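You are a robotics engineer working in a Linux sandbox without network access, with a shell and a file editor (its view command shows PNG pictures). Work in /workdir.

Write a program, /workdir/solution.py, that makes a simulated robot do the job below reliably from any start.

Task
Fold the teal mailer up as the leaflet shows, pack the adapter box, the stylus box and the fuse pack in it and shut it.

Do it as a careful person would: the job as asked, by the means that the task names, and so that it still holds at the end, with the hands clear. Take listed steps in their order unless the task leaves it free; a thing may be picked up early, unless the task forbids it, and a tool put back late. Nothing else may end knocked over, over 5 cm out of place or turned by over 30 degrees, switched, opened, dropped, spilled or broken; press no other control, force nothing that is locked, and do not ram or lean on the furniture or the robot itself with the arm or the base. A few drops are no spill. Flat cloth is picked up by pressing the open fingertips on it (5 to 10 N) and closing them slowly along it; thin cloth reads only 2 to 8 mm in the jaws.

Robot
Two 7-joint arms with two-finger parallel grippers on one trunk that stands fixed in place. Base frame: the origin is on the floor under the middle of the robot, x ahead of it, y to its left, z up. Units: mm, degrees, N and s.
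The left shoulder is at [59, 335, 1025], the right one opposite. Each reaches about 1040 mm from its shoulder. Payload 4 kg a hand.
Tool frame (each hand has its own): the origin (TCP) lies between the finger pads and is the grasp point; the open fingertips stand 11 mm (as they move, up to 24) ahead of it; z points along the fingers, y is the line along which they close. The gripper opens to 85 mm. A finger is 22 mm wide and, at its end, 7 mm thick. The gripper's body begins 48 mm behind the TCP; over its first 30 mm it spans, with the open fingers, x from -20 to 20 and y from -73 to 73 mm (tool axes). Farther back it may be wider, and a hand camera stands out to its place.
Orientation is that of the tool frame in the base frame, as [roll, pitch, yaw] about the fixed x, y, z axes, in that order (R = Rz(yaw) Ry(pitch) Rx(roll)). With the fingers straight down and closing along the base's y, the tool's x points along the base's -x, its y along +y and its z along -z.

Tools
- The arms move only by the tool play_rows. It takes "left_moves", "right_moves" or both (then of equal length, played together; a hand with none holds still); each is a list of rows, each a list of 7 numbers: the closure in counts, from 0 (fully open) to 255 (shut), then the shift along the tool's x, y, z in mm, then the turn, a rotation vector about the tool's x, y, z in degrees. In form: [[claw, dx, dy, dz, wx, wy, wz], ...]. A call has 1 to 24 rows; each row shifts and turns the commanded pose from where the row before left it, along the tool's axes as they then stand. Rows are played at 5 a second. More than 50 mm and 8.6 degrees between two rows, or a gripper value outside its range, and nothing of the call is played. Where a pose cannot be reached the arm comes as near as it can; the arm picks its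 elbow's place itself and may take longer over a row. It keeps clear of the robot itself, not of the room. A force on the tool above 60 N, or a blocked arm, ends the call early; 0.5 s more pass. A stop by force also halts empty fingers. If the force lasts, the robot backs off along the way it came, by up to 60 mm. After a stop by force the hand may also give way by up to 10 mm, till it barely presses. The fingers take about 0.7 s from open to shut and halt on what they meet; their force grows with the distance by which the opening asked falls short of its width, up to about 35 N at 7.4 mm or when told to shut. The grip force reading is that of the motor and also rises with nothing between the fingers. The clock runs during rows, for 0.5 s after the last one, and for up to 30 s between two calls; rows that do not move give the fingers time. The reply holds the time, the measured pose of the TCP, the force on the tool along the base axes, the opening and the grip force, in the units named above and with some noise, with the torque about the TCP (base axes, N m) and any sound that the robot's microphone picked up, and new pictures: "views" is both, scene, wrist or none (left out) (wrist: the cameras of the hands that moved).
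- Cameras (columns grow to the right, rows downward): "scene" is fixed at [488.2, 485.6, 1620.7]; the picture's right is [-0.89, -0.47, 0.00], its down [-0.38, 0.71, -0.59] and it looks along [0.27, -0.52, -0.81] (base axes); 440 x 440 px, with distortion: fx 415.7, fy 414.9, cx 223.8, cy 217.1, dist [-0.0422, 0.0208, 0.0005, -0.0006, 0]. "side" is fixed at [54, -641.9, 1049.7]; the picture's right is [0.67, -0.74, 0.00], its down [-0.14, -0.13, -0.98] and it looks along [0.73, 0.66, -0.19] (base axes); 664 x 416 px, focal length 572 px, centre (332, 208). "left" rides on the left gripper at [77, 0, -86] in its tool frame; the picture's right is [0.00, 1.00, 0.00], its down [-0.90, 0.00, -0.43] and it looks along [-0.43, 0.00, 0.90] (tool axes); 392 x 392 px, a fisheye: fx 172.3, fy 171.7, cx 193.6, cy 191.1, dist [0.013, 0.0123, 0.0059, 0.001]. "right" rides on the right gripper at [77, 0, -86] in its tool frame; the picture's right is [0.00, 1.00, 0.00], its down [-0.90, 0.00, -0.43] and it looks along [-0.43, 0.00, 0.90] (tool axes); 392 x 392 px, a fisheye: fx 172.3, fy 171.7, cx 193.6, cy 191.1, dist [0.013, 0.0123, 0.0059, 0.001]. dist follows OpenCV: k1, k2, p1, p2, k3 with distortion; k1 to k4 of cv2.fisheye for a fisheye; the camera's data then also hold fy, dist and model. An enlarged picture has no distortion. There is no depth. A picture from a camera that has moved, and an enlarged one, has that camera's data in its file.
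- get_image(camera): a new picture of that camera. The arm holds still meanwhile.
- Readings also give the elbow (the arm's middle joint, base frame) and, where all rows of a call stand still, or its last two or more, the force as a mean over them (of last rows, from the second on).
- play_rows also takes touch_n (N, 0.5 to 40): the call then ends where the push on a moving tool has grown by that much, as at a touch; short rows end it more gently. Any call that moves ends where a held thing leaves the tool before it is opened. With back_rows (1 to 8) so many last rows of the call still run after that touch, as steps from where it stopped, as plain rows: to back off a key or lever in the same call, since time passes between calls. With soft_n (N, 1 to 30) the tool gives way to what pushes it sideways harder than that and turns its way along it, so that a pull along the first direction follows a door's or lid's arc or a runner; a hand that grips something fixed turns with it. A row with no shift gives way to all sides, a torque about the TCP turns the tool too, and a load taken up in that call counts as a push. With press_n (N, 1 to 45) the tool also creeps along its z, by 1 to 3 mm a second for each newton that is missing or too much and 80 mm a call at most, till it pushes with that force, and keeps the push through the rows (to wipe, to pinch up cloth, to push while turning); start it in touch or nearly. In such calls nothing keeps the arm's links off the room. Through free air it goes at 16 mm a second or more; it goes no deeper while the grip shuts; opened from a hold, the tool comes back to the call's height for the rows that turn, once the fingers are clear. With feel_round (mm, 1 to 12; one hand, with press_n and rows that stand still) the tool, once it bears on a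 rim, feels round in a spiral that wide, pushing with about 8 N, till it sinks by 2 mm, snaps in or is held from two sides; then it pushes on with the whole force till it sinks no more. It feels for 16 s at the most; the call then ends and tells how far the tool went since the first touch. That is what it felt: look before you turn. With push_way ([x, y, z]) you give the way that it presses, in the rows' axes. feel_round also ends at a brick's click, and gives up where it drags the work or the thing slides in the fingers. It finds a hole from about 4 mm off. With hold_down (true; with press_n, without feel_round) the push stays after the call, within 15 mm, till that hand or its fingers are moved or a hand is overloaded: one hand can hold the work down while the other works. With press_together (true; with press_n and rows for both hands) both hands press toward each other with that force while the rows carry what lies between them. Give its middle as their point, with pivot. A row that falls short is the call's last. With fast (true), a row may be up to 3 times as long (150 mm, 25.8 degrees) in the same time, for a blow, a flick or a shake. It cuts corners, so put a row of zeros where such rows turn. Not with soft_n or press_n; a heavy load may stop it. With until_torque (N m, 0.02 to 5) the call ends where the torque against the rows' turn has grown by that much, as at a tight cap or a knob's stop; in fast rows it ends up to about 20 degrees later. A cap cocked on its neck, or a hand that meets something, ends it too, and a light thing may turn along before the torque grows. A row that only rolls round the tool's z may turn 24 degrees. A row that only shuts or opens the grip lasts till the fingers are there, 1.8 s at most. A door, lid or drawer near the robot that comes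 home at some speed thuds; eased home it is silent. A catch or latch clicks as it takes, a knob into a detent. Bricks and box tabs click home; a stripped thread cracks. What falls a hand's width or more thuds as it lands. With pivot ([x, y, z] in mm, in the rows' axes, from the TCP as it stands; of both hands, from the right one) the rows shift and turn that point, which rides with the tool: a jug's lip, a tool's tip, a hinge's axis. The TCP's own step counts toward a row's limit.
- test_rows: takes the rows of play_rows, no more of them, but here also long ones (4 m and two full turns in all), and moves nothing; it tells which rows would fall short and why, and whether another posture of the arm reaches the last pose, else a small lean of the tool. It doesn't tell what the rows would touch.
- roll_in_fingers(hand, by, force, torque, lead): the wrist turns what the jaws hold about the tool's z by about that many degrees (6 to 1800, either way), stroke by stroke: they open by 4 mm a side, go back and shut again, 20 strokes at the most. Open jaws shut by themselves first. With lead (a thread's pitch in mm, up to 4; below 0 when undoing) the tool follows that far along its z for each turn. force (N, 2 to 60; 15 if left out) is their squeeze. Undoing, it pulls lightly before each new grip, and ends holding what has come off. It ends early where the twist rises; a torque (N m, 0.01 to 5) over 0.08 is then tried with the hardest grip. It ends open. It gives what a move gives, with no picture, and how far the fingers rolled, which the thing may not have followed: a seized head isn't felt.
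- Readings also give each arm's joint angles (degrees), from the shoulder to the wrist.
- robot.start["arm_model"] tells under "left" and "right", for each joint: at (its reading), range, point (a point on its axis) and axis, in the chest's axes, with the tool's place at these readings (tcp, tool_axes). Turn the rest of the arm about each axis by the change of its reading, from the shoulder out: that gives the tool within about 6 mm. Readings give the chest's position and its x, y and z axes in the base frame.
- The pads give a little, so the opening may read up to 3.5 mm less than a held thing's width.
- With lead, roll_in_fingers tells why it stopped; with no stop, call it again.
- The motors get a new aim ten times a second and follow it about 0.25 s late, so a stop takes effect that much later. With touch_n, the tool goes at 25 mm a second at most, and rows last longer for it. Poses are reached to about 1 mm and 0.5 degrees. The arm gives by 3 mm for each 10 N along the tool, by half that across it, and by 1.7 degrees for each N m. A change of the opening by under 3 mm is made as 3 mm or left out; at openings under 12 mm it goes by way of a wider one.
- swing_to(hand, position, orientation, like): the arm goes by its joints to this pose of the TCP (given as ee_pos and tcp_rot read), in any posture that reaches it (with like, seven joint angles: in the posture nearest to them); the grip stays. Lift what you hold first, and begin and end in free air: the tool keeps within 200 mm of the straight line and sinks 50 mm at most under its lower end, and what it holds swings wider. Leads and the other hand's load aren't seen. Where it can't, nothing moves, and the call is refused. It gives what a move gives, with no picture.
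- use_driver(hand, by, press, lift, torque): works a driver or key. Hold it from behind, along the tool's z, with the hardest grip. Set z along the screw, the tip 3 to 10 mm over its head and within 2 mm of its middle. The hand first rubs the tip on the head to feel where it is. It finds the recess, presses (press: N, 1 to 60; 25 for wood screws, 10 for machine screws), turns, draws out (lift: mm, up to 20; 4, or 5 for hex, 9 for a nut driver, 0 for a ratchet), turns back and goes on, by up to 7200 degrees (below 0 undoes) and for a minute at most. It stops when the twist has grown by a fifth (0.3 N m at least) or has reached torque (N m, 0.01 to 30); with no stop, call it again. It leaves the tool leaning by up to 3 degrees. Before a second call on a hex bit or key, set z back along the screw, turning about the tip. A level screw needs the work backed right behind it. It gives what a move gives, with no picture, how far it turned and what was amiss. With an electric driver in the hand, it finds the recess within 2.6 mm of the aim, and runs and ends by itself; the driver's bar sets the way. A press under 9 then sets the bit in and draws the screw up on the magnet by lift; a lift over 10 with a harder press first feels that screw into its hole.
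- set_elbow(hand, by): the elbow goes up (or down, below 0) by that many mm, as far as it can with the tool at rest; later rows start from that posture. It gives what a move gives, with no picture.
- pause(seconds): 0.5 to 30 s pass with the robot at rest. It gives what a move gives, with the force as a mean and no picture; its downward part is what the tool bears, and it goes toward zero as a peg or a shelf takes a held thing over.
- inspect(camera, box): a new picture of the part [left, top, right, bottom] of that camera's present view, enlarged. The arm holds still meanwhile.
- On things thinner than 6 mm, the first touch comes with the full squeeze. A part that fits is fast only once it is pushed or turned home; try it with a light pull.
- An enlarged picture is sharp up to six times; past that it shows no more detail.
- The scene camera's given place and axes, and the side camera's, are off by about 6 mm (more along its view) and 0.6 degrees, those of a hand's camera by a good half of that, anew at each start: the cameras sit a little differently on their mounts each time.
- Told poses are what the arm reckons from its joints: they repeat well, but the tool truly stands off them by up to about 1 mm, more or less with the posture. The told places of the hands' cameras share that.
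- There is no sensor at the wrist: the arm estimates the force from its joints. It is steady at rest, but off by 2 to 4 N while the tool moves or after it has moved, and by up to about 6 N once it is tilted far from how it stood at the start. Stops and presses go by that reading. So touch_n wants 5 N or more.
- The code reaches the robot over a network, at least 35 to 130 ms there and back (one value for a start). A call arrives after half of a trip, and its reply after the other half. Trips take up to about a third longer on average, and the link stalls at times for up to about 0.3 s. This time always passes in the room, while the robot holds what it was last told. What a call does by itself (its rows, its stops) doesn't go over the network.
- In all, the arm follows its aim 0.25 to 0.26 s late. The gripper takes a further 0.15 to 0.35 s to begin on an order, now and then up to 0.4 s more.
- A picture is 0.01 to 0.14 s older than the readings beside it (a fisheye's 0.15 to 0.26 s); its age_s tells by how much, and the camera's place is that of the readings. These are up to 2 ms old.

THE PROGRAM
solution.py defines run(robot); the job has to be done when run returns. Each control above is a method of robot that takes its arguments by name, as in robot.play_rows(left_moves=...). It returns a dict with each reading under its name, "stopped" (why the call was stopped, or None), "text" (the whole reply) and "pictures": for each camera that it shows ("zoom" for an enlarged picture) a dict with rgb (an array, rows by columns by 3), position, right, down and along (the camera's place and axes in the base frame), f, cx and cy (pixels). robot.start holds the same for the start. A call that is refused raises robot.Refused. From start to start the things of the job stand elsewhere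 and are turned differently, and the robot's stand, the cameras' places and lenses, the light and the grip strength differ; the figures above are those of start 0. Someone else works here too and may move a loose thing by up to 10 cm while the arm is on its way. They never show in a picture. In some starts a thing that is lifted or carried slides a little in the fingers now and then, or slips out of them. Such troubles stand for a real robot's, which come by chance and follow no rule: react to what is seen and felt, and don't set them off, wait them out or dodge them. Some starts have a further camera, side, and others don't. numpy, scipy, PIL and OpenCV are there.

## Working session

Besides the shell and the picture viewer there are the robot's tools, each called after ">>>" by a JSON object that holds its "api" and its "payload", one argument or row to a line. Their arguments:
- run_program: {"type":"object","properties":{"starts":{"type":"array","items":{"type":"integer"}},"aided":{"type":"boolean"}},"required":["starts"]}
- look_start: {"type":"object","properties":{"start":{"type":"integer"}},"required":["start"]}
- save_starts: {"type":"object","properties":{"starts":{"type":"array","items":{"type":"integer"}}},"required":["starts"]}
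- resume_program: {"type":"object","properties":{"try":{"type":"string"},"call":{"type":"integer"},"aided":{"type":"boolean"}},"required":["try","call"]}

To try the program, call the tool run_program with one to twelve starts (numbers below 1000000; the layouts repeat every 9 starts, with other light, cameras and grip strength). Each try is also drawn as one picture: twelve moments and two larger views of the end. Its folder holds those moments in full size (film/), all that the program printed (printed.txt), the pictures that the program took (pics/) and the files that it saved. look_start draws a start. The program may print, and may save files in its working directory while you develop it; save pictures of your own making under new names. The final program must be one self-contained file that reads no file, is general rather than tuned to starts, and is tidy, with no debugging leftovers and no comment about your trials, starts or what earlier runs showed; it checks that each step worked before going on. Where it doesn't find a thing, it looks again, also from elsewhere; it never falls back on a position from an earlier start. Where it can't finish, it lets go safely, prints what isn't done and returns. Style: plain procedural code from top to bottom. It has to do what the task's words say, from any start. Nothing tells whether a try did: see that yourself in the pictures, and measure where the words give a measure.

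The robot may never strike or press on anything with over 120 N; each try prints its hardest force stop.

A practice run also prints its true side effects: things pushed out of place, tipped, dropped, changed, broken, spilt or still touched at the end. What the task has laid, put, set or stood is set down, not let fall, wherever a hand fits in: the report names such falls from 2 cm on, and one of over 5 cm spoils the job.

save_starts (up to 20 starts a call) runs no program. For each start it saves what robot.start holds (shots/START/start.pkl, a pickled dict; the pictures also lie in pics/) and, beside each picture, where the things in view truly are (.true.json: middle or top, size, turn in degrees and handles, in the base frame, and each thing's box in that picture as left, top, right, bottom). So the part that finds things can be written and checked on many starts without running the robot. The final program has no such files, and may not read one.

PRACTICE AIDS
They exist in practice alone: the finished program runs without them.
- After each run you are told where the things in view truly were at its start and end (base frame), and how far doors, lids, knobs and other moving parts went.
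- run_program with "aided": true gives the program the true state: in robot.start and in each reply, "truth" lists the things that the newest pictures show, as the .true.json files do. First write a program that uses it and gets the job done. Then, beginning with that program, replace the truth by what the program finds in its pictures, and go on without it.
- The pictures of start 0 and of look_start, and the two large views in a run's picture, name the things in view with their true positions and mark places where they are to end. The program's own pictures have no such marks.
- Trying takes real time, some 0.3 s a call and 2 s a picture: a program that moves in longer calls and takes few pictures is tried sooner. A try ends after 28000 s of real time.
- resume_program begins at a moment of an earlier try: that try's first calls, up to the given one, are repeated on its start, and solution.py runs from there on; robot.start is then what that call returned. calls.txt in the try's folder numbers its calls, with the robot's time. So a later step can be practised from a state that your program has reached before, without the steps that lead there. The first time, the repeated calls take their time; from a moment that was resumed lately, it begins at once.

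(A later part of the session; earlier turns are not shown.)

```bash
cd /workdir && sed -n 331,600p f/b_see.py
```

```text
    """Try hinges through {name: (from, to)}, parents first, and leave each where it explains the pictures best."""
    for name in [name for name in HINGES if name in ranges] * min(2, len(ranges)):
        chosen, now = edges_of([name]), S.angle[name]
        _, hinge, axis, _ = PANELS[name]
        lever = np.abs((EDGE_POINT[chosen] - [*hinge, 0]) @ np.cross(axis, UP)).max()
        S.angle[name] = max([now, *np.arange(*ranges[name], 300 / lever)],
                            key=lambda angle: likeness(pictures, {**S.angle, name: angle}, chosen) - abs(angle - now) / 30)


def share_seen(pictures, chosen=slice(None), least=25):
    """The share of the expected edge points that are seen; not a number where fewer than `least` are in view."""
    plain = agreement(pictures, placed_now(), chosen, 1.5)
    return np.mean(plain > 0.4) if len(plain) >= least else np.nan


def track(pictures, expected):
    """Follow the mailer from where it was last seen, after a step that should have set hinges to {name: angle}.
    Tells whether the pictures bear the result out."""
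    def refine(turned, favour=0):
        fit(pictures, (5, 3, 2), 3, {name: 4 if name in turned else 1.5 for name in HINGES if name not in S.locked})
        return likeness(pictures, S.angle) + favour, known(pictures)

    fit(pictures, (8, 4), 3, chosen=~edges_of(expected))
    before = known(pictures)
    sweep_hinges(pictures, {name: (min(S.angle[name], angle) - 12, min(max(S.angle[name], angle) + 12, 94))
                            for name, angle in expected.items()})
    results = [refine(expected)]
    if expected:
        set_known(pictures, before)
        S.angle.update(expected)
        results.append(refine(expected, favour=20))
    set_known(pictures, max(results, key=lambda result: result[0])[1])
    amiss = [name for k, name in enumerate(HINGES, 1)
             if name not in S.locked and share_seen(pictures, EDGE_PANEL == k, 8) < 0.3]
    if 0 < len(amiss) < 6:
        sweep_hinges(pictures, dict.fromkeys(amiss, (-20, 94)))
        refine(amiss)
    return share_seen(pictures)


# ---------------------------------------------------------------- the table and the items

def balanced(picture):
    """Red, green and blue of a picture, scaled so that the pale table top is about 1 in each."""
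    colours = picture['smooth'].reshape(-1, 3)
    pale = colours.min(1) - np.ptp(colours, axis=1)
    table = np.median(colours[pale >= np.percentile(pale, 85)], axis=0)
    return np.moveaxis(picture['smooth'] / table, -1, 0)


def table_colour(picture):
    colours = balanced(picture)
    return ramp(colours.min(0) / (colours.max(0) + 0.01), 0.6, 0.85) * ramp(colours.min(0), 0.3, 0.5)


def item_colour(picture, name):
    """How much each pixel has the orange of the stylus box, the yellow of the fuse pack or the adapter box's blue."""
    red, green, blue = balanced(picture) + 0.03
    if name == 'stylus box':
        return ramp((red - green) / red, 0.3, 0.42) * ramp((green - blue) / green, 0.15, 0.4)
    if name == 'fuse pack':
        return ramp((green - blue) / green, 0.2, 0.5) * ramp((green - red) / red, -0.3, -0.2)
    return ramp((blue - green) / blue, 0.1, 0.3)


def grid(xs, ys, height):
    return np.stack(np.broadcast_arrays(np.asarray(xs)[:, None], ys, height), -1)


def find_table_edge(pictures):
    """The line between the robot and the mailer across which the table's colour begins."""
    best, colours = (0, None, None), [table_colour(picture) for picture in pictures]
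    for yaw in np.arange(-15, 15.1, 0.5):
        points = S.origin + grid(np.arange(-320, -20), np.arange(-330, 331, 10), 0) @ turn(UP, yaw).T
        top = [sample(colour, project(picture, points)) for picture, colour in zip(pictures, colours)]
        rise = sum(np.mean(seen[4:] - seen[:-4], axis=1) for seen in top) / len(pictures)
        best = max(best, (rise.max(), points[rise.argmax() + 2, 33], yaw), key=lambda entry: entry[0])
    _, S.edge, S.edge_yaw = best
    return best[0] > 0.12


def is_bare(picture, shape, own):
    """Whether a rectangle (centre, size, yaw) shows plain table top, apart from the item whose outline is `own`."""
    centre, (length, width), yaw = shape
    points = centre + grid(np.linspace(-0.5, 0.5, 24) * length, np.linspace(-0.5, 0.5, 24) * width, 0) @ turn(UP, yaw).T
    others = (np.abs((points - own[0]) @ turn(UP, own[2]))[..., :2] > np.add(own[1], 30) / 2).any(-1)
    return sample(table_colour(picture), project(picture, points))[others].min() > 0.4


def likely_places(pictures, name):
    """Up to three places on the table where a patch of an item's colour stands out, the plainest first."""
    points = grid(S.edge[0] + np.arange(0, 520, 4), np.arange(-560, 561, 4), S.origin[2])
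    colour = sum(sample(item_colour(picture, name) * picture['clear'], project(picture, points + ITEM_HEIGHT * UP))
                 for picture in pictures)
    patch = cv2.GaussianBlur(colour, (0, 0), 3) - 1.5 * cv2.GaussianBlur(colour, (0, 0), 9)
    peaks = (patch == cv2.dilate(patch, np.ones((15, 15)))) & (patch > 0.01)
    return points[peaks][np.argsort(-patch[peaks])][:3]


def fit_item(picture, name, centre, reach, yaws):
    """Near `centre`, find the place and yaw at which an item's top face best matches the picture, by the contrast along
    its four sides and its printed stripe.  Gives the mean contrast, the place and the yaw."""
    length, width = ITEMS[name]
    along = np.linspace(-0.42, 0.42, 8)
    lines = [(np.c_[along * length, np.full(8, side * width)], (0, way))
             for side, way in ((0.5, 1), (-0.5, 1), (0.27, 1), (0.38, -1))]
    lines += [(np.c_[np.full(8, side * length), along * width], (1, 0)) for side in (0.5, -0.5)]
    pixel = np.linalg.norm(centre - picture['position']) / picture['f']
    for spacing in (3, 1.2, 0.4):
        apart = max(pixel, 0.7 * spacing)
        probes = np.array([[points + sign * apart * np.array(way) for points, way in lines] for sign in (-1, 1)])
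        probes = np.c_[probes.reshape(-1, 2), np.full(96, ITEM_HEIGHT)]
        steps = np.arange(-reach, reach + 0.1, spacing)
        places = centre + grid(steps, steps, 0).reshape(-1, 3)
        scores = []
        for yaw in yaws:
            colours = sample(picture['smooth'], project(picture, places[:, None] + probes @ turn(UP, yaw).T))
            first, second = np.moveaxis(colours.reshape(-1, 2, 6, 2, 4, 3).mean(4), 1, 0)
            contrast = np.abs(first - second).max(-1)
            contrast[:, 2:4] = np.maximum(first - second, 0).max(-1)[:, 2:4]
            scores.append(np.log1p(contrast / (0.05 * np.maximum(first, second).max(-1) + 3)).mean((1, 2)))
        turned, placed = np.unravel_index(np.argmax(scores), np.shape(scores))
        centre, yaw, reach = places[placed], yaws[turned], spacing
        yaws = yaw + spacing * np.linspace(-1.5, 1.5, 9)
    return np.max(scores), centre, yaw


def colour_share(picture, name, centre, yaw):
    """How much of an item's coloured part shows its colour."""
    length, width = ITEMS[name]
    across = np.linspace(0.3, 0.35, 3) if name == 'adapter box' else np.linspace(-0.42, 0.2, 8)
    points = centre + grid(np.linspace(-0.42, 0.42, 12) * length, across * width, ITEM_HEIGHT) @ turn(UP, yaw).T
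    return sample(item_colour(picture, name), project(picture, points)).mean()


# ---------------------------------------------------------------- looking

FIRST_LOOK = (610, 0, 740)      # the middle of the space that is searched for the blank
VIEWS = ((-40, 190, 0, 22), (-10, 190, -140, 5), (40, 320, 0, 35))      # other places to look from, for view_pose()


def look_from(view):
    for s in sorted(free_hands(), key=lambda s: -s * S.origin[1]):
        rise(s)
        swing(s, [view_pose(s, *view)])


def watch_all():
    for s in free_hands():
        watch(s)


def calibrate():
    """Fit the flat blank and the cameras' mounts to several views.  Tells whether the pictures bear the result out."""
    pictures = []
    for view in VIEWS[:2]:
        look_from(view)
        pictures += [take_picture(s, corners()) for s in SIDES]
    watch_all()
    pictures += [take_picture(s, corners()) for s in SIDES]
    fit(pictures, (10, 5, 3, 2), 50, calibrate=True)
    for picture in pictures[-2:]:       # most later pictures are taken in this posture
        S.mount[picture['side']] += picture.pop('stray')
    return share_seen(pictures[-2:]) > 0.7


def survey():
    """Find the blank, learn how the cameras sit, and find the table's edge and the items."""
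    for view in (None, *VIEWS):
        S.origin, S.yaw, S.angle = np.array(FIRST_LOOK, float), 0, dict.fromkeys(HINGES, 0)
        S.mount = {s: np.zeros(7) for s in SIDES}
        if view:
            look_from(view)
        search_place([take_picture(s) for s in SIDES], 240, 44)
        if calibrate() and find_table_edge([take_picture(s) for s in SIDES]):
            return find_items(ITEMS)
    raise Unfinished('find the blank and the edge of the table')


def set_table_height(height):
    """Take the table's height as the fingers feel it, and keep the cameras in agreement with that."""
    for s in SIDES:
        S.mount[s][:3] += (height - S.origin[2]) * UP @ watch_pose(s)[1]
    S.origin = np.r_[S.origin[:2], height]


def see_mailer(sides, expected):
    """Bring the mailer's place and folds up to date, searching round about if it is not where it was.  `expected` holds
    the angles that the last step should have left.  Tells whether the mailer is seen."""
    before, results = known([]), [(0.45, None)]
    for searching in (False, True):
        set_known([], before)
        if searching:
            search_place([take_picture(s) for s in sides], 120, 32)
        region = np.vstack([corners(), *outlines(placements(S.origin, S.yaw, {**S.angle, **expected}))])
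        results.append((track([take_picture(s, region) for s in sides], expected), known([])))
        if results[-1][0] > 0.7:
            break
    best = max(results, key=lambda result: result[0])[1]
    set_known([], before if best is None else best)
    return best is not None


def glance(sides=None):
    """Look at the mailer within a step, with the hands that are watching.  Gives how far its corners have moved."""
    before, sides = outlines(placed_now())[0], sides or sorted(S.watching)
    if sides and not see_mailer(sides, {}):
        raise Blocked('the mailer is not to be seen')
    return np.linalg.norm(outlines(placed_now())[0] - before, axis=1).max()


def look(expected):
    """Look at the mailer after a step, from elsewhere too if need be."""
    watch_all()
    for view in (None, *VIEWS):
        if view:
            release()
            look_from(view)
        if see_mailer(free_hands(), expected):
            return watch_all()
    raise Unfinished('find the mailer again')


def standing(point):
    """The point on the table, or on the mailer's bottom, under the given one."""
    u, v, _ = to_mailer(point)
    return to_base([u, v, 3 if abs(u) < 50 and abs(v) < 90 else 0])


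def see_item(s, name, place, sure):
    """Look closely at a place for an item, and note where it lies if it is there.  Glare can hide an item's colour, so
    its outline is enough from a contrast of `sure` on."""
    picture = take_picture(s, place + grid((-70, 70), (-70, 70), ITEM_HEIGHT).reshape(-1, 3))
    contrast, centre, yaw = fit_item(picture, name, standing(place), 30, np.arange(0, 360, 6))
    found = contrast > (1.15 if colour_share(picture, name, centre, yaw) > 0.3 else sure)
    if found:
        S.item[name] = centre, yaw
    return found


def item_is_at(name, place, sure):
    nearest = sorted(free_hands(), key=lambda s: np.linalg.norm(measured(s)[0] - place))
    return any(see_item(s, name, place, sure) for s in nearest)


def find_items(names):
    """Look for items where they were last seen, then wherever their colours show, then from other viewpoints."""
    missing = list(names)
    for view in (None, *VIEWS):
        if view:
            look_from(view)
        missing = [name for name in missing if not (name in S.item and item_is_at(name, S.item[name][0], 1.35))]
        pictures = [take_picture(s) for s in free_hands() if missing]
        missing = [name for name in missing
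                   if not any(item_is_at(name, place, np.inf) for place in likely_places(pictures, name))]
        if not missing:
            return watch_all()
    raise Unfinished(f'find the {missing[0]}')
```

```bash
cd /workdir && sed -n 1,400p f/c_steps.py
```

```text
# ---------------------------------------------------------------- holding the mailer, and repeating a step

HOLDS = {   # u, v toward the hand's own side, z, azimuth, lean, camera on the upper side, opening, force
    'lid': (165, 40, 2, -55, 40, 1, 85, 35),
    'side panel': (0, 146, 2, -90, 45, 1, 74, 45),
    'bottom, wide': (4, 35, 2, 0, 28, 1, 60, 40),
    'bottom': (4, 22, 2, 0, 28, 1, 45, 40),
    'bottom, narrow': (4, 42, 2, 0, 26, 1, 0, 40),
    'front rim': (-63, 55, 63, 0, 10, -1, 40, 20),
    'side rim': (-12, 110, 60.5, -90, 18, -1, 50, 30),
}


def hold_way(s, place):
    u, v, height, azimuth, lean, upper, gap, _ = HOLDS[place]
    z, x = aim(azimuth * s, lean)
    tip, behind = np.array([u, v * s, height]), -unit([z[0], z[1], 0])
    return [tool_pose(tip + 12 * behind * (up > 50) + up * UP, z, upper * x, gap, corner=-UP) for up in (98, 28, 7, 0)]


def hold(s, place):
    """Press the mailer down with the fingertips, and keep pressing."""
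    if S.hold == (s, place):
        return
    for _ in range(TRIES):
        release()
        way = hold_way(s, place)
        enter(s, way)
        move(s, way[:1])
        if glance() > 10:
            continue
        way = hold_way(s, place)
        move(s, way[:3])
        move(s, way[3:], mm=3)
        S.hold = s, place
        move(s, way[3:] * 5, press_n=HOLDS[place][-1], push_way=(-UP @ way[3][1]).tolist(), hold_down=True)
        if glance() < 10:
            return
    raise Blocked('the mailer does not lie still')


def release():
    if S.hold:
        s, S.hold = S.hold[0], None
        move(s, [shifted(S.aim[s], up=50)])
        S.aim[s] = measured(s)
        watch(s)


def recover():
    """After a stop: put down what is carried and get both hands off the work."""
    for _ in range(TRIES):
        try:
            if S.carried:
                put_down()
            for s in set(free_hands()) - S.watching:
                back_off(s)
                watch(s)
            return release()
        except Blocked as trouble:
            print('Stopped while backing off:', trouble)


def repeat(what, done, act, expected=None, items=(), nearly=lambda: False):
    """Do a step until it is seen to be done, or nearly so after a second try.  It should leave hinges at the `expected`
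    angles, and may move `items`."""
    for tried in range(TRIES + 1):
        if done() or tried > 1 and nearly():
            return
        if tried == TRIES:
            raise Unfinished(what)
        try:
            act()
            watch_all()
        except Blocked as trouble:
            print(f'Stopped while trying to {what}: {trouble}')
            recover()
        look(expected or {})
        find_items(items)


def part(s, name):
    return f'{HAND[s]} {name}'


def fold(name, angle, least, act, also=None):
    """Fold a part, which should then stay at about `angle` and must stay at `least`; `also` tells what else it turns."""
    repeat(f'fold the {name}', lambda: S.angle[name] >= least, act, {name: angle, **(also or {})},
           nearly=lambda: S.angle[name] >= least - 6)


# ---------------------------------------------------------------- laying the blank at the table's edge

def on_table(point):
    """A point's distance from the table's front edge, and its place along that edge."""
    return (np.asarray(point) - S.edge) @ turn(UP, S.edge_yaw)[:, :2]


def lies_square():
    """Whether the blank lies along the edge with its front wall overhanging, and the table's height has been felt."""
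    return S.felt and 54 < on_table(S.origin)[0] < 102 and abs(S.yaw - S.edge_yaw) < 5


def table_point(depth, along):
    return np.r_[(S.edge + turn(UP, S.edge_yaw) @ [depth, along, 0])[:2], S.origin[2]]


def landing(start):
    return table_point(*start), (34, 32), S.edge_yaw


def square_way():
    """How two fingertips push the side panels' edges: +1 for the rear edges or -1 for the front ones, where each starts
    (clear of the items if it can) and how far from the table's edge both end."""
    c, sn = cos_sin(S.yaw - S.edge_yaw)
    depth, drift = on_table(S.origin)[0], 96 * abs(sn) + 4       # turning it also shifts it by `drift`
    rear = 1 if depth - drift > 57 else -1
    goal = min(np.clip(598 - S.edge[0], 58, 95), depth - drift) if rear > 0 else max(106, depth + drift)
    end = goal + rear * 55.4
    middle, along = on_table(to_base([48.4 * rear, 0, 0]))

    def start_at(aside):
        clear = middle - aside * sn / c + rear * (16 + 11 * abs(sn / c))
        return rear * max(rear * clear, rear * end + 6), along + aside

    def crowded(start):
        return any(overlap(landing(start), outline_of(name)) for name in ITEMS)

    return rear, {s: min((start_at(s * aside) for aside in (182, 165, 195)), key=crowded) for s in SIDES}, end


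def push_square():
    release()
    make_room(lambda: [landing(start) for start in square_way()[1].values()])
    rear, starts, end = square_way()
    far = rear * max(rear * depth for depth, _ in starts.values())

    def finger(s, depth, height):
        z, x = aim(S.edge_yaw - S.yaw - 90 * s, 10)
        point = table_point(rear * min(rear * depth, rear * starts[s][0]), starts[s][1])
        return tool_pose(to_mailer(point) + (height + 1.9) * UP, z, -x, 0)

    def both(depth, height):
        return {s: finger(s, depth, height) for s in SIDES}

    for s in SIDES:
        enter(s, [finger(s, far, 10), finger(s, end, 0)])
    play([both(far, 60), both(far, 26)])
    if glance(SIDES) > 8 or play([both(far, 8)], mm=5, touch_n=12):
        return
    if rear > 0:
        feel_table([both(far, height) for height in range(-1, -14, -2)])
    play([both(far, 0.4)] * 2, mm=3)
    play([both(depth, 0.4) for depth in np.linspace(far, end, int(abs(far - end) / 7) + 2)[1:]])
    play([both(end + 4 * rear, height) for height in (5, 60)])


def feel_table(goals):
    """Lower both hands' shut fingertips until they press a little, and take the table's height from where they stop."""
    for goal in goals:
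        play([goal] * 3, mm=3)
        if min(force(s)[2] for s in SIDES) > 6:
            break
    heights = [position[2] + axes[2, 2] * tip_ahead(0) - abs(axes[2, 0]) * 11 for position, axes, _ in map(measured, SIDES)]
    if min(force(s)[2] for s in SIDES) > 4 and np.ptp(heights) < 2.4:
        S.felt = True
        set_table_height(np.mean(heights))


def push_inward():
    """A fingertip pushes the blank along the table's edge toward the middle, where both arms reach all of it."""
    release()
    s = 1 if S.origin[1] > 0 else -1
    make_room(lambda: [(to_base([38, 250 * s, 0]), (32, 34), S.yaw)])
    finger = lambda v, height: tool_pose([38, s * v, height + 1.2], *aim(90 * s, 6), 0)
    end = 235 - (abs(S.origin[1]) - 70)
    enter(s, [finger(250, 10), finger(end, 0)])
    move(s, [finger(250, 60), finger(250, 26)])
    if glance(SIDES) > 8 or move(s, [finger(250, 8)], mm=5, touch_n=12):
        return
    move(s, [finger(250, 0.4)] * 2, mm=3)
    move(s, [finger(end, 0.4)], mm=7)
    move(s, [finger(end + 4, height) for height in (5, 60)])


def lay_square():
    repeat('lay the blank at the edge of the table', lambda: lies_square() and abs(S.origin[1]) < 112,
           lambda: (push_inward if lies_square() else push_square)(), items=ITEMS)


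def work_zones(s):
    """The parts of the table that the fingers come down on while folding, when hand s starts."""
    return [(to_base([0, 0, 0]), (124, 564), S.yaw), (to_base([178, 140 * s, 0]), (56, 76), S.yaw)]


# ---------------------------------------------------------------- folding

def lift_edge(s, pad, radius, top, depth, sink):
    """Lift a flat panel's free edge by friction: an open finger presses on the card's cut edge and follows its arc.

    pad(d, height) is the pose with the pad d mm past the edge.
    """
    move(s, [pad(-14, 60), pad(-9, 20), pad(-7, 6)])
    move(s, [pad(-5.5, -sink)] * 2, mm=3)
    for _ in range(4):
        move(s, [pad(depth, -sink)], mm=3)
        lag = -s * (to_mailer(S.aim[s][0]) - to_mailer(measured(s)[0]))[1]
        if lag > 4.3:
            break
        depth += max(2, 2 * (5 - lag))

    def on_arc(angle, push, up=0):
        c, sn = cos_sin(angle)
        return pad(depth - (1 - push) * lag + radius * (1 - c) - 1.5 * sn, radius * sn - sink + up)

    angles = [angle for angle in (3, 6, 10, 14, 19, 25, 32, 40, 48, 56) if angle < top - 3] + [top] * 9
    move(s, [on_arc(angle, np.interp(angle, [25, 48, 60], [1, 0.6, 0.4])) for angle in angles])
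    move(s, [on_arc(top, -1.5, 5), on_arc(top, -4, 5)])


def wing_pad(s, v, height, tilt=3, gap=85, opening=None):
    z, x = aim(0, 15)
    tilted = turn(U, -tilt * s)
    return tool_pose([173, s * v, height], tilted @ z, tilted @ x, gap, s * V, -UP, opening)


def on_wing(s, angle, radius, gap, opening=None):
    c, sn = cos_sin(angle)
    return wing_pad(s, 81.5 + radius * c + 1.5 * sn, 1.5 + radius * sn - 1.5 * c, 35, gap, opening)


def about_back_hinge(pose, angles):
    hinge, axis = to_base([51.5, 0, 1.5]), turn(UP, S.yaw) @ -V
    return [(hinge + turn(axis, angle) @ (pose[0] - hinge), turn(axis, angle) @ pose[1], pose[2]) for angle in angles]


def lift_lid(s):
    """Pinch a wing and swing the lid up by it, so that the lid stays high enough for a finger to pass under."""
    hold(-s, 'lid')
    pinch = on_wing(s, 55, 25, 3, opening=0)
    enter(s, [wing_pad(s, 165, 60), wing_pad(s, 130, 0), *about_back_hinge(pinch, (0, 30, 60, 90, 45))])
    if S.angle[part(s, 'lid wing')] < 17:
        lift_edge(s, lambda depth, height: wing_pad(s, 135 - depth, height), 53.5, 54, depth=7, sink=0.3)
    move(s, [wing_pad(s, v, height, 35, 50) for v, height in ((146, 50), (144, 7), (132, 7))])
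    move(s, [on_wing(s, 33, 42, 50), on_wing(s, 45, 33, 50), on_wing(s, 55, 25, 50)], mm=6)
    move(s, [on_wing(s, 55, 25, 30)] * 2 + [on_wing(s, 55, 25, 12)] * 2 + [pinch] * 4)
    if gap_of(s) < 1.2:
        move(s, [shifted(pinch, opening=35)] * 3 + [shifted(pinch, back=60, opening=35)])
        return
    S.angle[part(s, 'lid wing')] = 55
    release()
    glance()
    hold(-s, 'side panel')
    move(s, about_back_hinge(pinch, [*range(6, 91, 6), *range(82, 43, -8)]))
    loose = shifted(S.aim[s], opening=35)
    move(s, [loose] * 3 + [shifted(loose, back=60), shifted(loose, back=60, left=70 * s)])


def side_stick(s, u, v, height, heading, dip):
    """Shut fingers that point in from the side."""
    c, sn = cos_sin(heading)
    level, down = cos_sin(dip)
    return tool_pose([u, s * v, height], [sn * level, -s * c * level, -down], np.array([c, s * sn, 0]), 0, corner=-U)


def on_back_wall(s, angle):
    c, sn = cos_sin(angle)
    over = ramp(angle, 90, 120)
    height = 1.5 + 47 * sn - 2.5 * c + 4 * ramp(angle, 90, 140)
    return side_stick(s, 51.5 + 47 * c + 2.5 * sn, 55 - 35 * over, height, -10, 28 + 22 * over)


def fold_back_wall(s):
    hold(-s, 'side panel')
    at = lambda *places: [side_stick(s, *place) for place in places]
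    under = at((150, 215, 110, 20, 27), (172, 170, 46, 20, 27), (172, 65, 42, 20, 27))
    upright = at((115, 62, 42, 8, 26), (80, 55, 43, -5, 26), (60, 55, 44, -10, 28))
    over = [on_back_wall(s, angle) for angle in (*range(90, 139, 6), 147, 156, 163, 168)]
    away = [on_back_wall(s, angle) for angle in range(158, 87, -10)]
    away += at((80, 55, 44, -10, 28), (95, 170, 70, -10, 28), (95, 220, 120, -10, 28))
    enter(s, under + upright + over + away)
    move(s, under)
    move(s, upright, mm=10)
    move(s, over)
    dwell(6)
    move(s, away)


def front_stick(s, u, height, lean=45):
    return tool_pose([u, -45 * s, height], aim(-15 * s, lean)[0], s * V, 0)


def on_front_wall(s, angle):
    c, sn = cos_sin(angle)
    return front_stick(s, -51.5 - 47 * c - 7.5 * sn, 1.5 + 47 * sn - 7.5 * c, 45 - 12 * ramp(angle, 90, 130))


def fold_front_wall(s):
    """Shut fingers come up from below the table's edge, under the overhanging wall."""
    lay_square()
    hold(-s, 'side panel')
    under = [front_stick(s, u, height) for u, height in ((-150, 30), (-145, -14), (-106, -26))]
    over = [front_stick(s, -106, height) for height in (-18, -10, -2, 4, 8)]
    over += [on_front_wall(s, angle) for angle in (*range(26, 139, 8), 147, 155, 160, 165)]
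    away = [on_front_wall(s, angle) for angle in range(158, 79, -11)] + [front_stick(s, -100, 80)]
    enter(s, under + over + away)
    move(s, under)
    move(s, over)
    dwell(6)
    move(s, away)


EAR_WAYS = {    # tip of the inner finger: outward of the ear's hinge, inward of the wall, opening
    1: ((70, -30, 32), (32, -30, 32), (32, -5, 32), (27, 12, 32), (14, 25, 32), (0, 28, 32), (-14, 24, 32),
        (-23, 21, 32), (-24, 12, 22)),
    -1: ((70, -26, 34), (38, -26, 34), (38, -5, 34), (33, 10, 34), (22, 23, 34), (8, 29, 34), (-4, 29, 34),
         (-14, 25, 30), (-18, 15, 19), (-19, 8, 10)),
}


def at_ear(s, end, wall, outward, inward, gap):
    heading, dip, height = (18, 23, 28 + 12 * ramp(outward, 10, 70)) if end > 0 else (0, 58, 22)
    c, sn = cos_sin(wall)
    along, inside = np.array([end * c, 0, sn]), np.array([-end * sn, 0, c])
    (ahead, aside), (level, down) = cos_sin(heading), cos_sin(dip)
    tip = [end * 51.5, s * (90 + outward), 1.5] + inside * inward + along * height
    return tool_pose(tip, (-s * V * ahead - inside * aside) * level - along * down, along if end > 0 else s * V, gap,
                     finger=inside)


def fold_ear(s, end, place):
    """One finger sweeps the ear round while the other backs its wall; `end` is +1 at the back, -1 at the front."""
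    hold(-s, place)
    way = [at_ear(s, end, 85 if k < 3 else 89, *tip) for k, tip in enumerate(EAR_WAYS[end])]
    come = [shifted(way[0], up=60, back=40), *way[:2]]
    away = way[7:4:-1] + [shifted(way[5], up=10, back=60), shifted(way[5], up=50, back=70, left=50 * s)]
    enter(s, come + way[2:] + away)
    move(s, come)
    move(s, way[2:] + way[-1:] * (14 if end > 0 else 2), mm=10)
    move(s, away, mm=20)


def side_pad(s, v, height, tilt, gap, u, lean, finger=-1):
    """Fingers that close across a side wall, placed by the inner (-1) or the outer (+1) pad."""
    z, x = aim(0, lean)
    tilted = turn(U, -s * tilt)
    return tool_pose([u, s * v, height], tilted @ z, tilted @ x, gap, finger * s * V, -UP if lean else None)


def side_end_height(s):
    return place_point(part(s, 'inner wall'), [0, 224 * s, 1.5])[2]


def lift_side(s, place):
    hold(-s, place)
    pad = lambda depth, height: side_pad(s, 224 - depth, height, 3, 85, -27, 0, finger=1)
    enter(s, [pad(-14, 60), pad(0, 0), pad(40, 60)])
    lift_edge(s, pad, 64, 64, depth=6, sink=1.5)


def roll_side(s, place):
    """Raise the side wall, roll its inner half over the ears and press it down until its tabs click into the slots."""
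    hold(-s, place)
    at = lambda *places: [side_pad(s, *place) for place in places]
    twice = lambda poses: [pose for pose in poses for _ in range(2)]
    arc = lambda angle, radius, *rest: (93.5 + radius * cos_sin(angle)[0], 1.5 + radius * cos_sin(angle)[1], *rest)
    if S.angle[part(s, 'outer wall')] < 35:
        come = at((245, 60, 35, 0, 0, 0), (243, 7, 35, 0, 0, 0), (212, 7, 35, 0, 0, 0))
        upright = at(arc(8, 116, 35, 0, 0, 0), arc(15, 114, 35, 0, 0, 4), arc(25, 112, 35, 0, 0, 8),
                     arc(35, 110, 35, 0, 0, 12), arc(50, 108, 32, 20, 0, 16), arc(65, 108, 28, 40, 0, 22),
                     arc(80, 106, 25, 58, 0, 28), arc(95, 103, 25, 58, 2, 32))
        flat = at((68, 94, 25, 56, 4, 35), (58, 82, 25, 50, 6, 35), (56, 70, 25, 45, 8, 35))
    else:
        come = at((95, 135, 25, 85, 2, 35), (85, 100, 25, 85, 2, 35))
        upright = at((70, 84, 25, 85, 4, 35))
        flat = at((62, 80, 25, 66, 6, 35), (58, 76, 25, 52, 6, 35), (56, 70, 25, 45, 8, 35))
    down = at((57, 56, 21, 42, 10, 35), (59, 42, 16, 38, 12, 35), (63, 31, 11, 33, 14, 35))
    across = at((70, 28, 7, 26, 15, 35), (77, 28, 3, 19, 16, 35))
    shut = at((81, 29, 1, 19, 16, 35), (86, 32, 0, 9, 16, 35), (86, 32, 0, 9, 16, 35))
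    home = at((88, 18, -2, 9, 18, 35), *[(89.5, height, -3, 9, 20, 35) for height in (4, *range(-4, -25, -4))])
    enter(s, come + upright + flat + down + across + shut + home + [shifted(home[1], back=70)])
    S.heard.clear()
    move(s, come)
    move(s, upright, mm=15)
    move(s, twice(flat), mm=10)
    move(s, twice(down), mm=8)
    move(s, twice(across), mm=5)
    move(s, twice(shut), mm=4)
    move(s, home[:2], mm=4)
    firm = 40
    for pose in home[2:]:
        move(s, [pose], mm=3)
        if force(s)[2] > firm:
            break
        if clicked():                       # a little more seats the tabs fully
            firm = min(firm, force(s)[2] + 7)
    rest = measured(s)
    move(s, [rest] + [shifted(rest, opening=28)] * 3 + [shifted(rest, back=70, opening=28)])
```

```bash
cd /workdir && sed -n 401,800p f/c_steps.py
```

```text
def clicked():
    return any('click' in sound for sound in S.heard)


def fold_side(s, place):
    outer, top, inner = (part(s, name) for name in ('outer wall', 'wall top', 'inner wall'))
    locked = {outer: 89.7, top: 93, inner: 86.3, part(s, 'back ear'): 89.3, part(s, 'front ear'): 89.3}
    stands = lambda: S.angle[outer] > 80 and S.angle[top] + S.angle[inner] > 160
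    repeat(f'lift the {HAND[s]} side panel', lambda: side_end_height(s) > 17, lambda: lift_side(s, place), {inner: 24})
    repeat(f'lock the {HAND[s]} side wall', lambda: stands() and clicked(), lambda: roll_side(s, place),
           {'front wall': 89, 'back wall': 88, outer: 90, top: 93, inner: 86}, nearly=stands)
    S.angle.update(locked)
    S.locked.update(locked)


def wing_stick(s, u, v, height=122):
    level, down = cos_sin(20)
    return tool_pose([u, s * v, height], [0, -s * level, -down], UP, 0)


def flatten_wing(s):
    """Press the pinched wing back flat, out of the side wall's way."""
    hold(-s, 'front rim')
    outside = wing_stick(s, 10, 200, 150)
    enter(s, [outside, wing_stick(s, 66, 112), outside])
    move(s, [outside, wing_stick(s, 15, 112)])
    move(s, [wing_stick(s, 66, 112)] * 6, mm=8)
    move(s, [wing_stick(s, 25, 112), outside])


def fold_box():
    lay_square()
    s = S.first = -1 if S.origin[1] >= 0 else 1
    wing = part(s, 'lid wing')
    make_room(lambda: work_zones(s))
    repeat('lift the lid', lambda: S.angle['back wall'] + S.angle['lid'] / 2 > 26, lambda: lift_lid(s),
           {'back wall': 32, wing: 28})
    fold('back wall', 86, 82, lambda: fold_back_wall(s), {part(side, 'back ear'): -12 for side in SIDES})
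    fold('front wall', 86, 82, lambda: fold_front_wall(s), {part(side, 'front ear'): -11 for side in SIDES})
    for side, place in ((s, 'bottom, wide'), (-s, 'bottom')):
        fold(part(side, 'back ear'), 88, 80, lambda: fold_ear(side, 1, place), {'back wall': 86})
        fold(part(side, 'front ear'), 88, 80, lambda: fold_ear(side, -1, place), {'front wall': 86})
    fold_side(-s, 'bottom, narrow')
    repeat(f'flatten the {wing}', lambda: S.angle[wing] < 12, lambda: flatten_wing(s), {wing: -3})
    fold_side(s, 'front rim')
    S.angle.update({'front wall': 89.6, 'back wall': 89.4})
    S.locked.update(('front wall', 'back wall'))
    release()


# ---------------------------------------------------------------- packing

SLOTS = {'adapter box': 1, 'stylus box': -1, 'fuse pack': 0}       # side of the box that each one goes to


def overlap(first, second):
    """Whether two rectangles (centre, size, yaw) on the table overlap."""
    shapes = [(tuple(map(float, centre[:2])), tuple(map(float, size)), float(yaw)) for centre, size, yaw in (first, second)]
    return cv2.rotatedRectangleIntersection(*shapes)[0] != cv2.INTERSECT_NONE


def outline_of(name):
    centre, yaw = S.item[name]
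    return centre, ITEMS[name], yaw


def others(name):
    return [outline_of(other) for other in S.item if other != name]


def side_of(name):
    return 1 if to_mailer(S.item[name][0])[1] > 0 else -1


def item_pose(centre, azimuth, lean, height, width, opening):
    """Fingers over a point, the camera toward `azimuth` (base frame) and the tips leaning away from the camera."""
    z, x = aim(azimuth - S.yaw + 180, lean)
    tip = np.r_[to_mailer(centre)[:2], height + 11 * abs(cos_sin(lean)[1])]
    return tool_pose(tip, z, -x, width, opening=opening)


def fingers_fit(name, azimuth, width):
    """Whether the opened fingers clear the neighbours when they come down on both sides of an item."""
    zone = S.item[name][0], (30, width + 46), azimuth
    return not any(overlap(zone, other) for other in others(name))


def intrusion(pose, width):
    """How many points of the mailer's raised edges are in the way of a hand that comes down to grip at this pose."""
    half = min(85, width + 18) / 2
    boxes = np.array([      # middle and half size, in tool axes: fingers, their joints, knuckles, body, block, camera
        (0, 0, 4, 11, half + 13, 20), (0, 0, -25, 14, half + 32, 11), (0, 0, -62, 19, 74, 26),
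        (20, 0, -200, 58, 45, 60), (-8, 0, -114, 46, 38, 26), (80, 0, -100, 18, 14, 18)])
    points = edge_points(placed_now(), slice(None))
    points = points[points[:, 2] > S.origin[2] + 20] - pose[0]
    local = np.array([(points - up * UP) @ pose[1] for up in range(0, 91, 15)])
    return (np.abs(local[:, :, None] - boxes[:, :3]) < boxes[:, 3:] + 4).all(3).any((0, 2)).sum()


def pick_up(s, name, azimuth, lean, width, depth):
    """Look closely at an item from above, take it and lift it.  Tells whether it is in the fingers."""
    centre, yaw = S.item[name]
    move(s, [item_pose(centre, azimuth, lean, 90, width, 85)])
    if not see_item(s, name, centre, 1.15):
        return False
    moved, turned = S.item[name][0] - centre, wrap(S.item[name][1] - yaw, 180)
    if np.linalg.norm(moved) > 15 or abs(turned) > 15:
        return False
    at = lambda height, opening: item_pose(centre + moved, azimuth + turned, lean, height, width, opening)
    opening = min(85, width + 18)
    move(s, [at(60, opening), at(24, opening)])
    if move(s, [at(depth, opening)], mm=5, touch_n=12):
        if S.aim[s][0][2] > at(depth + 7, opening)[0][2]:      # a finger has met the item, not the table
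            move(s, [at(60, opening)])
            return False
        depth += 3
    move(s, [at(depth, width - 8)] * 3)
    if not width - 5 < gap_of(s) < width + 2:
        move(s, [at(depth, opening)] * 3 + [at(60, opening)])
        return False
    S.carried = s, width
    move(s, [at(depth + 24, width - 8)], mm=12)
    return True


def set_down(s, pose, opening):
    """Lower what the hand carries until it stands, at most to the given pose, and open the fingers."""
    move(s, [pose], mm=4, touch_n=8)
    S.carried = None
    move(s, [shifted(S.aim[s], opening=opening)] * 3)


def put_down():
    """After a stop with an item in hand: stand it on the table beside the box, unless it has already slipped out."""
    s, width = S.carried
    if gap_of(s) > width - 5:
        u, v, height = to_mailer(S.aim[s][0])
        if u < 100 and abs(v) < 160:
            raised = shifted(S.aim[s], up=max(0, 112 - height))
            move(s, [raised, shifted(raised, left=215 * s - v)])
        set_down(s, shifted(S.aim[s], up=S.origin[2] + 18 - S.aim[s][0][2]), min(85, gap_of(s) + 12))
    S.carried = None


def relocate(name, spot, yaw, via=()):
    """Take an item in whichever grip suits the arm and stand it at `spot`, its long side along `yaw`."""
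    s = side_of(name)
    centre, now = S.item[name]
    change = wrap(yaw - now, 180)
    choices = []
    for quarter in range(4):
        azimuth, width = now + 90 * quarter, ITEMS[name][1 - quarter % 2]
        for lean in (7, -15, -25, 25):
            inward = cos_sin(azimuth - S.yaw)[1] * s < -0.6          # the camera would sweep the raised lid
            if fingers_fit(name, azimuth, width) and not (inward and via):
                at = lambda point, turned, height: item_pose(point, azimuth + turned, lean, height, width, width - 8)
                carry = [at(point, change * (k + 1) / (len(via) + 1), 27) for k, point in enumerate((*via, spot))]
                way = [at(centre, 0, 90), at(centre, 0, 3), *carry, at(spot, change, 1)]
                room = max([room for room, _ in postures(s, round_trip(s, way))], default=-90)
                merit = min(room, 20) - 3 * intrusion(way[1], width) - 0.1 * abs(lean) - 8 * (lean > 7) - 0.1 * width
                choices.append((merit, azimuth, lean, width, way))
    if not choices:
        raise Blocked(f'no room for the fingers beside the {name}')
    _, azimuth, lean, width, way = max(choices, key=lambda choice: choice[0])
    enter(s, way)
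    if pick_up(s, name, azimuth, lean, width, 3):
        move(s, way[2:-1] + [shifted(way[-1], up=12)])
        set_down(s, way[-1], min(85, width + 14))
        S.item[name] = spot, yaw
        move(s, [shifted(S.aim[s], up=85)])


def clear_away(name, zones):
    """Stand an item at the nearest bare place outside the given rectangles and clear of the blank."""
    release()
    look_from(VIEWS[0])
    picture = take_picture(side_of(name))
    watch_all()
    taken = zones + work_zones(1) + work_zones(-1) + others(name) + [(to_base([78, 0, 0]), (400, 290), S.yaw)]
    for step in sorted(grid(np.arange(-120, 181, 12), np.arange(-120, 121, 12), 0).reshape(-1, 3), key=np.linalg.norm):
        spot = S.item[name][0] + step
        around = spot, np.add(ITEMS[name], (16, 50)), S.yaw + 90
        if not any(overlap(around, shape) for shape in taken) and is_bare(picture, around, outline_of(name)):
            return relocate(name, spot, S.yaw + 90)
    raise Blocked(f'no bare place for the {name}')


def make_room(zones):
    """Move away every item that lies in one of the rectangles zones()."""
    for name in ITEMS:
        repeat(f'move the {name} out of the way', lambda: not any(overlap(outline_of(name), zone) for zone in zones()),
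               lambda: clear_away(name, zones()), items=[name])


def in_box(u, v, height, width, opening):
    return item_pose(to_base([u, v, 0]), S.yaw + 180, 7, height, width, opening)


def packing_way(name):
    """Azimuth of the grip, and the poses that take an item round the lid to the box's side with the camera turning
    from outward, by way of ahead, to the robot."""
    s, (centre, yaw), width = side_of(name), S.item[name], ITEMS[name][1]
    azimuth = wrap(yaw - 70 * s, 180) + 70 * s
    u, v, _ = to_mailer(centre)
    at = lambda u, v, azimuth, height: item_pose(to_base([u, v * s, 0]), azimuth, 7, height, width, width - 8)
    return azimuth, [item_pose(centre, azimuth, 7, 90, width, 85), item_pose(centre, azimuth, 7, 3, width, width),
                     at(u, max(250, s * v), azimuth, 30), at(-10, 250, S.yaw, 30), at(-10, 250, S.yaw - 90 * s, 30),
                     at(-10, 170, S.yaw - 160 * s, 88), in_box(3, 24 * SLOTS[name], 88, width, width - 8),
                     in_box(3, 24 * SLOTS[name], 5, width, width - 8)]


def easy_to_pack(name):
    s, width = side_of(name), ITEMS[name][1]
    azimuth, way = packing_way(name)
    rooms = [room for room, _ in postures(s, round_trip(s, way))]
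    return fingers_fit(name, azimuth, width) and not intrusion(way[1], width) and max(rooms, default=-90) > 8


def fetch(name):
    """Bring an item that the hand cannot take upright to where a side panel has lain."""
    s = side_of(name)
    u, v, _ = to_mailer(S.item[name][0])
    relocate(name, to_base([-5, 215 * s, 0]), S.yaw + 90, via=[to_base([u, s * max(240, s * v), 0])])


def put_in(name):
    s, slot, width = side_of(name), SLOTS[name], ITEMS[name][1]
    azimuth, way = packing_way(name)
    depth = 2.5 if slot else 6.5            # the middle one is taken higher, so that the fingers pass its neighbours
    enter(s, way)
    if not pick_up(s, name, azimuth, 7, width, depth):
        return
    move(s, way[2:-3])
    glance()
    move(s, packing_way(name)[1][-3:-1])
    if move(s, [in_box(3, 24 * slot, 40, width, width - 8)], mm=5, touch_n=10):
        raise Blocked(f'the {name} has met the rim')
    set_down(s, in_box(3, 24 * slot, depth + (2 if slot else 6), width, width - 8), width + 6)
    S.item[name] = to_base([3, (55 if slot else 0) * slot, 3]), S.yaw
    move(s, [in_box(3, 22 * slot, 32, width, width + 6)])
    if slot:                                # shut fingers slide it to the side wall, where the open hand has no room
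        beside = slot * (7.5 - width / 2)
        move(s, [in_box(3, beside, 30, 0, 0)] * 5 + [in_box(3, beside, 7, 0, 0)], mm=10)
        move(s, [in_box(3, v * slot, height, 0, 0) for v, height in ((19, 7), (14, 8), (10, 30))], mm=8)
    move(s, [shifted(S.aim[s], up=70)])


def is_packed(name):
    u, v, _ = to_mailer(S.item[name][0])
    return abs(u) < 40 and abs(v) < 75


def pack(name):
    repeat(f'pack the {name}', lambda: is_packed(name), lambda: (put_in if easy_to_pack(name) else fetch)(name), items=[name])


# ---------------------------------------------------------------- shutting the lid

def at_tuck(s, angle, gap, v=56, u=51, opening=None):
    c, sn = cos_sin(angle)
    along = np.array([-sn, 0, c])
    return tool_pose([u, s * v, 164] + 38 * along, -s * V - 0.15 * along, along, gap, opening=opening)


def fold_tuck(s):
    """Pinch the tuck flap from the side and roll it over."""
    hold(-s, 'front rim')
    now = max(0, S.angle['tuck flap'])
    hinge = place_point('lid', [214, 0, 1.5])[0]
    come = [at_tuck(s, now, 40, 170, hinge), at_tuck(s, now, 40, u=hinge)]
    over = [at_tuck(s, angle, 3, opening=0) for angle in (*np.arange(now, 121, 8), 124)]
    away = [at_tuck(s, angle, 3, opening=0) for angle in range(116, 70, -8)]
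    away += [at_tuck(s, 74, 26)] * 3 + [at_tuck(s, 74, 26, 180)]
    enter(s, come + over + away)
    move(s, come + [at_tuck(s, now, 3, u=hinge, opening=0)] * 4)
    move(s, over)
    dwell(3)
    move(s, away)


def on_raised_wing(s, angle):
    c, sn = cos_sin(angle)
    return wing_stick(s, 53 - max(0, S.angle['lid'] - 3) - 42 * sn + 12 * c, 85.3 + 42 * c + 1.5 * sn)


def fold_wing(s):
    hold(-s, 'front rim')
    come = [wing_stick(s, 85, 200, 150), wing_stick(s, 85, 125)]
    over = [on_raised_wing(s, angle) for angle in (*range(0, 153, 8), 156, 158)]
    away = [on_raised_wing(s, angle) for angle in range(148, 80, -12)] + [wing_stick(s, 10, 200, 150)]
    enter(s, come + over + away)
    move(s, come + over)
    dwell(5)
    move(s, away)


def on_lid(angle, radius, off=1.5):
    """A point `off` over the lid's middle plane, `radius` from its hinge, when it is `angle` from upright."""
    c, sn = cos_sin(angle)
    return np.array([51.5 - radius * sn + off * c, 0, 64.5 + radius * c + off * sn])


def at_lid(s, angle, radius, lean, gap=85, off=1.5):
    return tool_pose(on_lid(angle, radius, off) + 15 * s * V, aim(0, lean)[0], s * V, gap, finger=U)


def lid_clamp(s, angle, tuck):
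    """One fingertip on the lid and the other on the tuck flap, which it bends to `tuck`."""
    c, sn = cos_sin(angle + tuck)
    span = on_lid(angle, 66) - on_lid(angle, 99.5, 0) - [-30 * sn + 1.5 * c, 0, 30 * c + 1.5 * sn]
    return at_lid(s, angle, 66, np.degrees(np.arctan2(span[2], span[0])), np.linalg.norm(span))


def lower_lid(s, home):
    """Tip the lid with one finger and draw the tuck flap in with the other, so that it passes inside the front wall."""
    start = np.clip(S.angle['lid'] - 6, 0, 46)
    tipped = lambda angle, **options: at_lid(s, angle, 84 - angle * 18 / 52, -10 * ramp(angle, 24, 52), **options)
    come = [shifted(tipped(start, off=15), back=65), tipped(start, off=14)]
    tip = [tipped(angle) for angle in (*np.arange(start, 49, 8), 52)]
    clamp = [tipped(52, gap=60)] * 3 + [lid_clamp(s, 52, tuck) for tuck in (72, 82, 92, 102, 110, 117) for _ in range(2)]
    lower = [lid_clamp(s, angle, tuck) for angle, tuck in ((55, 117), (58, 117), (61, 116), (64, 114), (68, 110))]
    loosen = [at_lid(s, 68, 66, lean, gap) for lean, gap in ((20, 48), (16, 56), (12, 64), (10, 70))]
    enter(s, come + tip + clamp + lower + loosen + home)
    move(s, come)
    rest = force(s)
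    for first in range(0, len(tip), 3):
        move(s, tip[first:first + 3])
        if np.linalg.norm(force(s) - rest) > 12:
            S.snagged = True
            move(s, [shifted(S.aim[s], back=60)])
            raise Blocked('a wing has caught on a side wall')
    move(s, clamp)
    move(s, lower)
    move(s, loosen)


def press_lid(s):
    if S.snagged:
        S.snagged = False
        for side in SIDES:
            fold_wing(side)
            watch(side)
    hold(-s, 'side rim')
    home = [at_lid(s, angle, 70, lean, 70) for angle, lean in ((74, 0), (80, -6), (86, -8))]
    if S.angle['lid'] < 72:
        lower_lid(s, home)
    else:
        enter(s, home)
        move(s, [shifted(home[0], up=40)])
    move(s, home)
    move(s, [at_lid(s, angle, 70, -8, 70) for angle in (90, 92)], mm=2.5)
    dwell(3)
    move(s, [at_lid(s, 90, 70, -8, 70, off=60)])
    watch(s)
    release()


def shut_box():
    s, S.snagged = S.first, False
    fold('tuck flap', 69, 60, lambda: fold_tuck(s))
    for side in (s, -s):
        fold(part(side, 'lid wing'), 87, 84, lambda: fold_wing(side))
    repeat('shut the lid', lambda: S.angle['lid'] > 85, lambda: press_lid(-s), {'lid': 90, 'tuck flap': 89},
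           nearly=lambda: S.angle['lid'] > 80)


# ---------------------------------------------------------------- the job

def run(robot):
    begin(robot)
    to_do = ['fold the mailer', *(f'pack the {name}' for name in ITEMS), 'shut the mailer']
    try:
        survey()
        fold_box()
        to_do.pop(0)
        for name in ITEMS:
            pack(name)
            to_do.pop(0)
        shut_box()
        print('The mailer is folded, packed and shut.')
    except (Unfinished, Blocked, robot.Refused) as trouble:
        print(f'Gave up at: {trouble}.  Not done: {", ".join(to_do)}.')
        recover()
```

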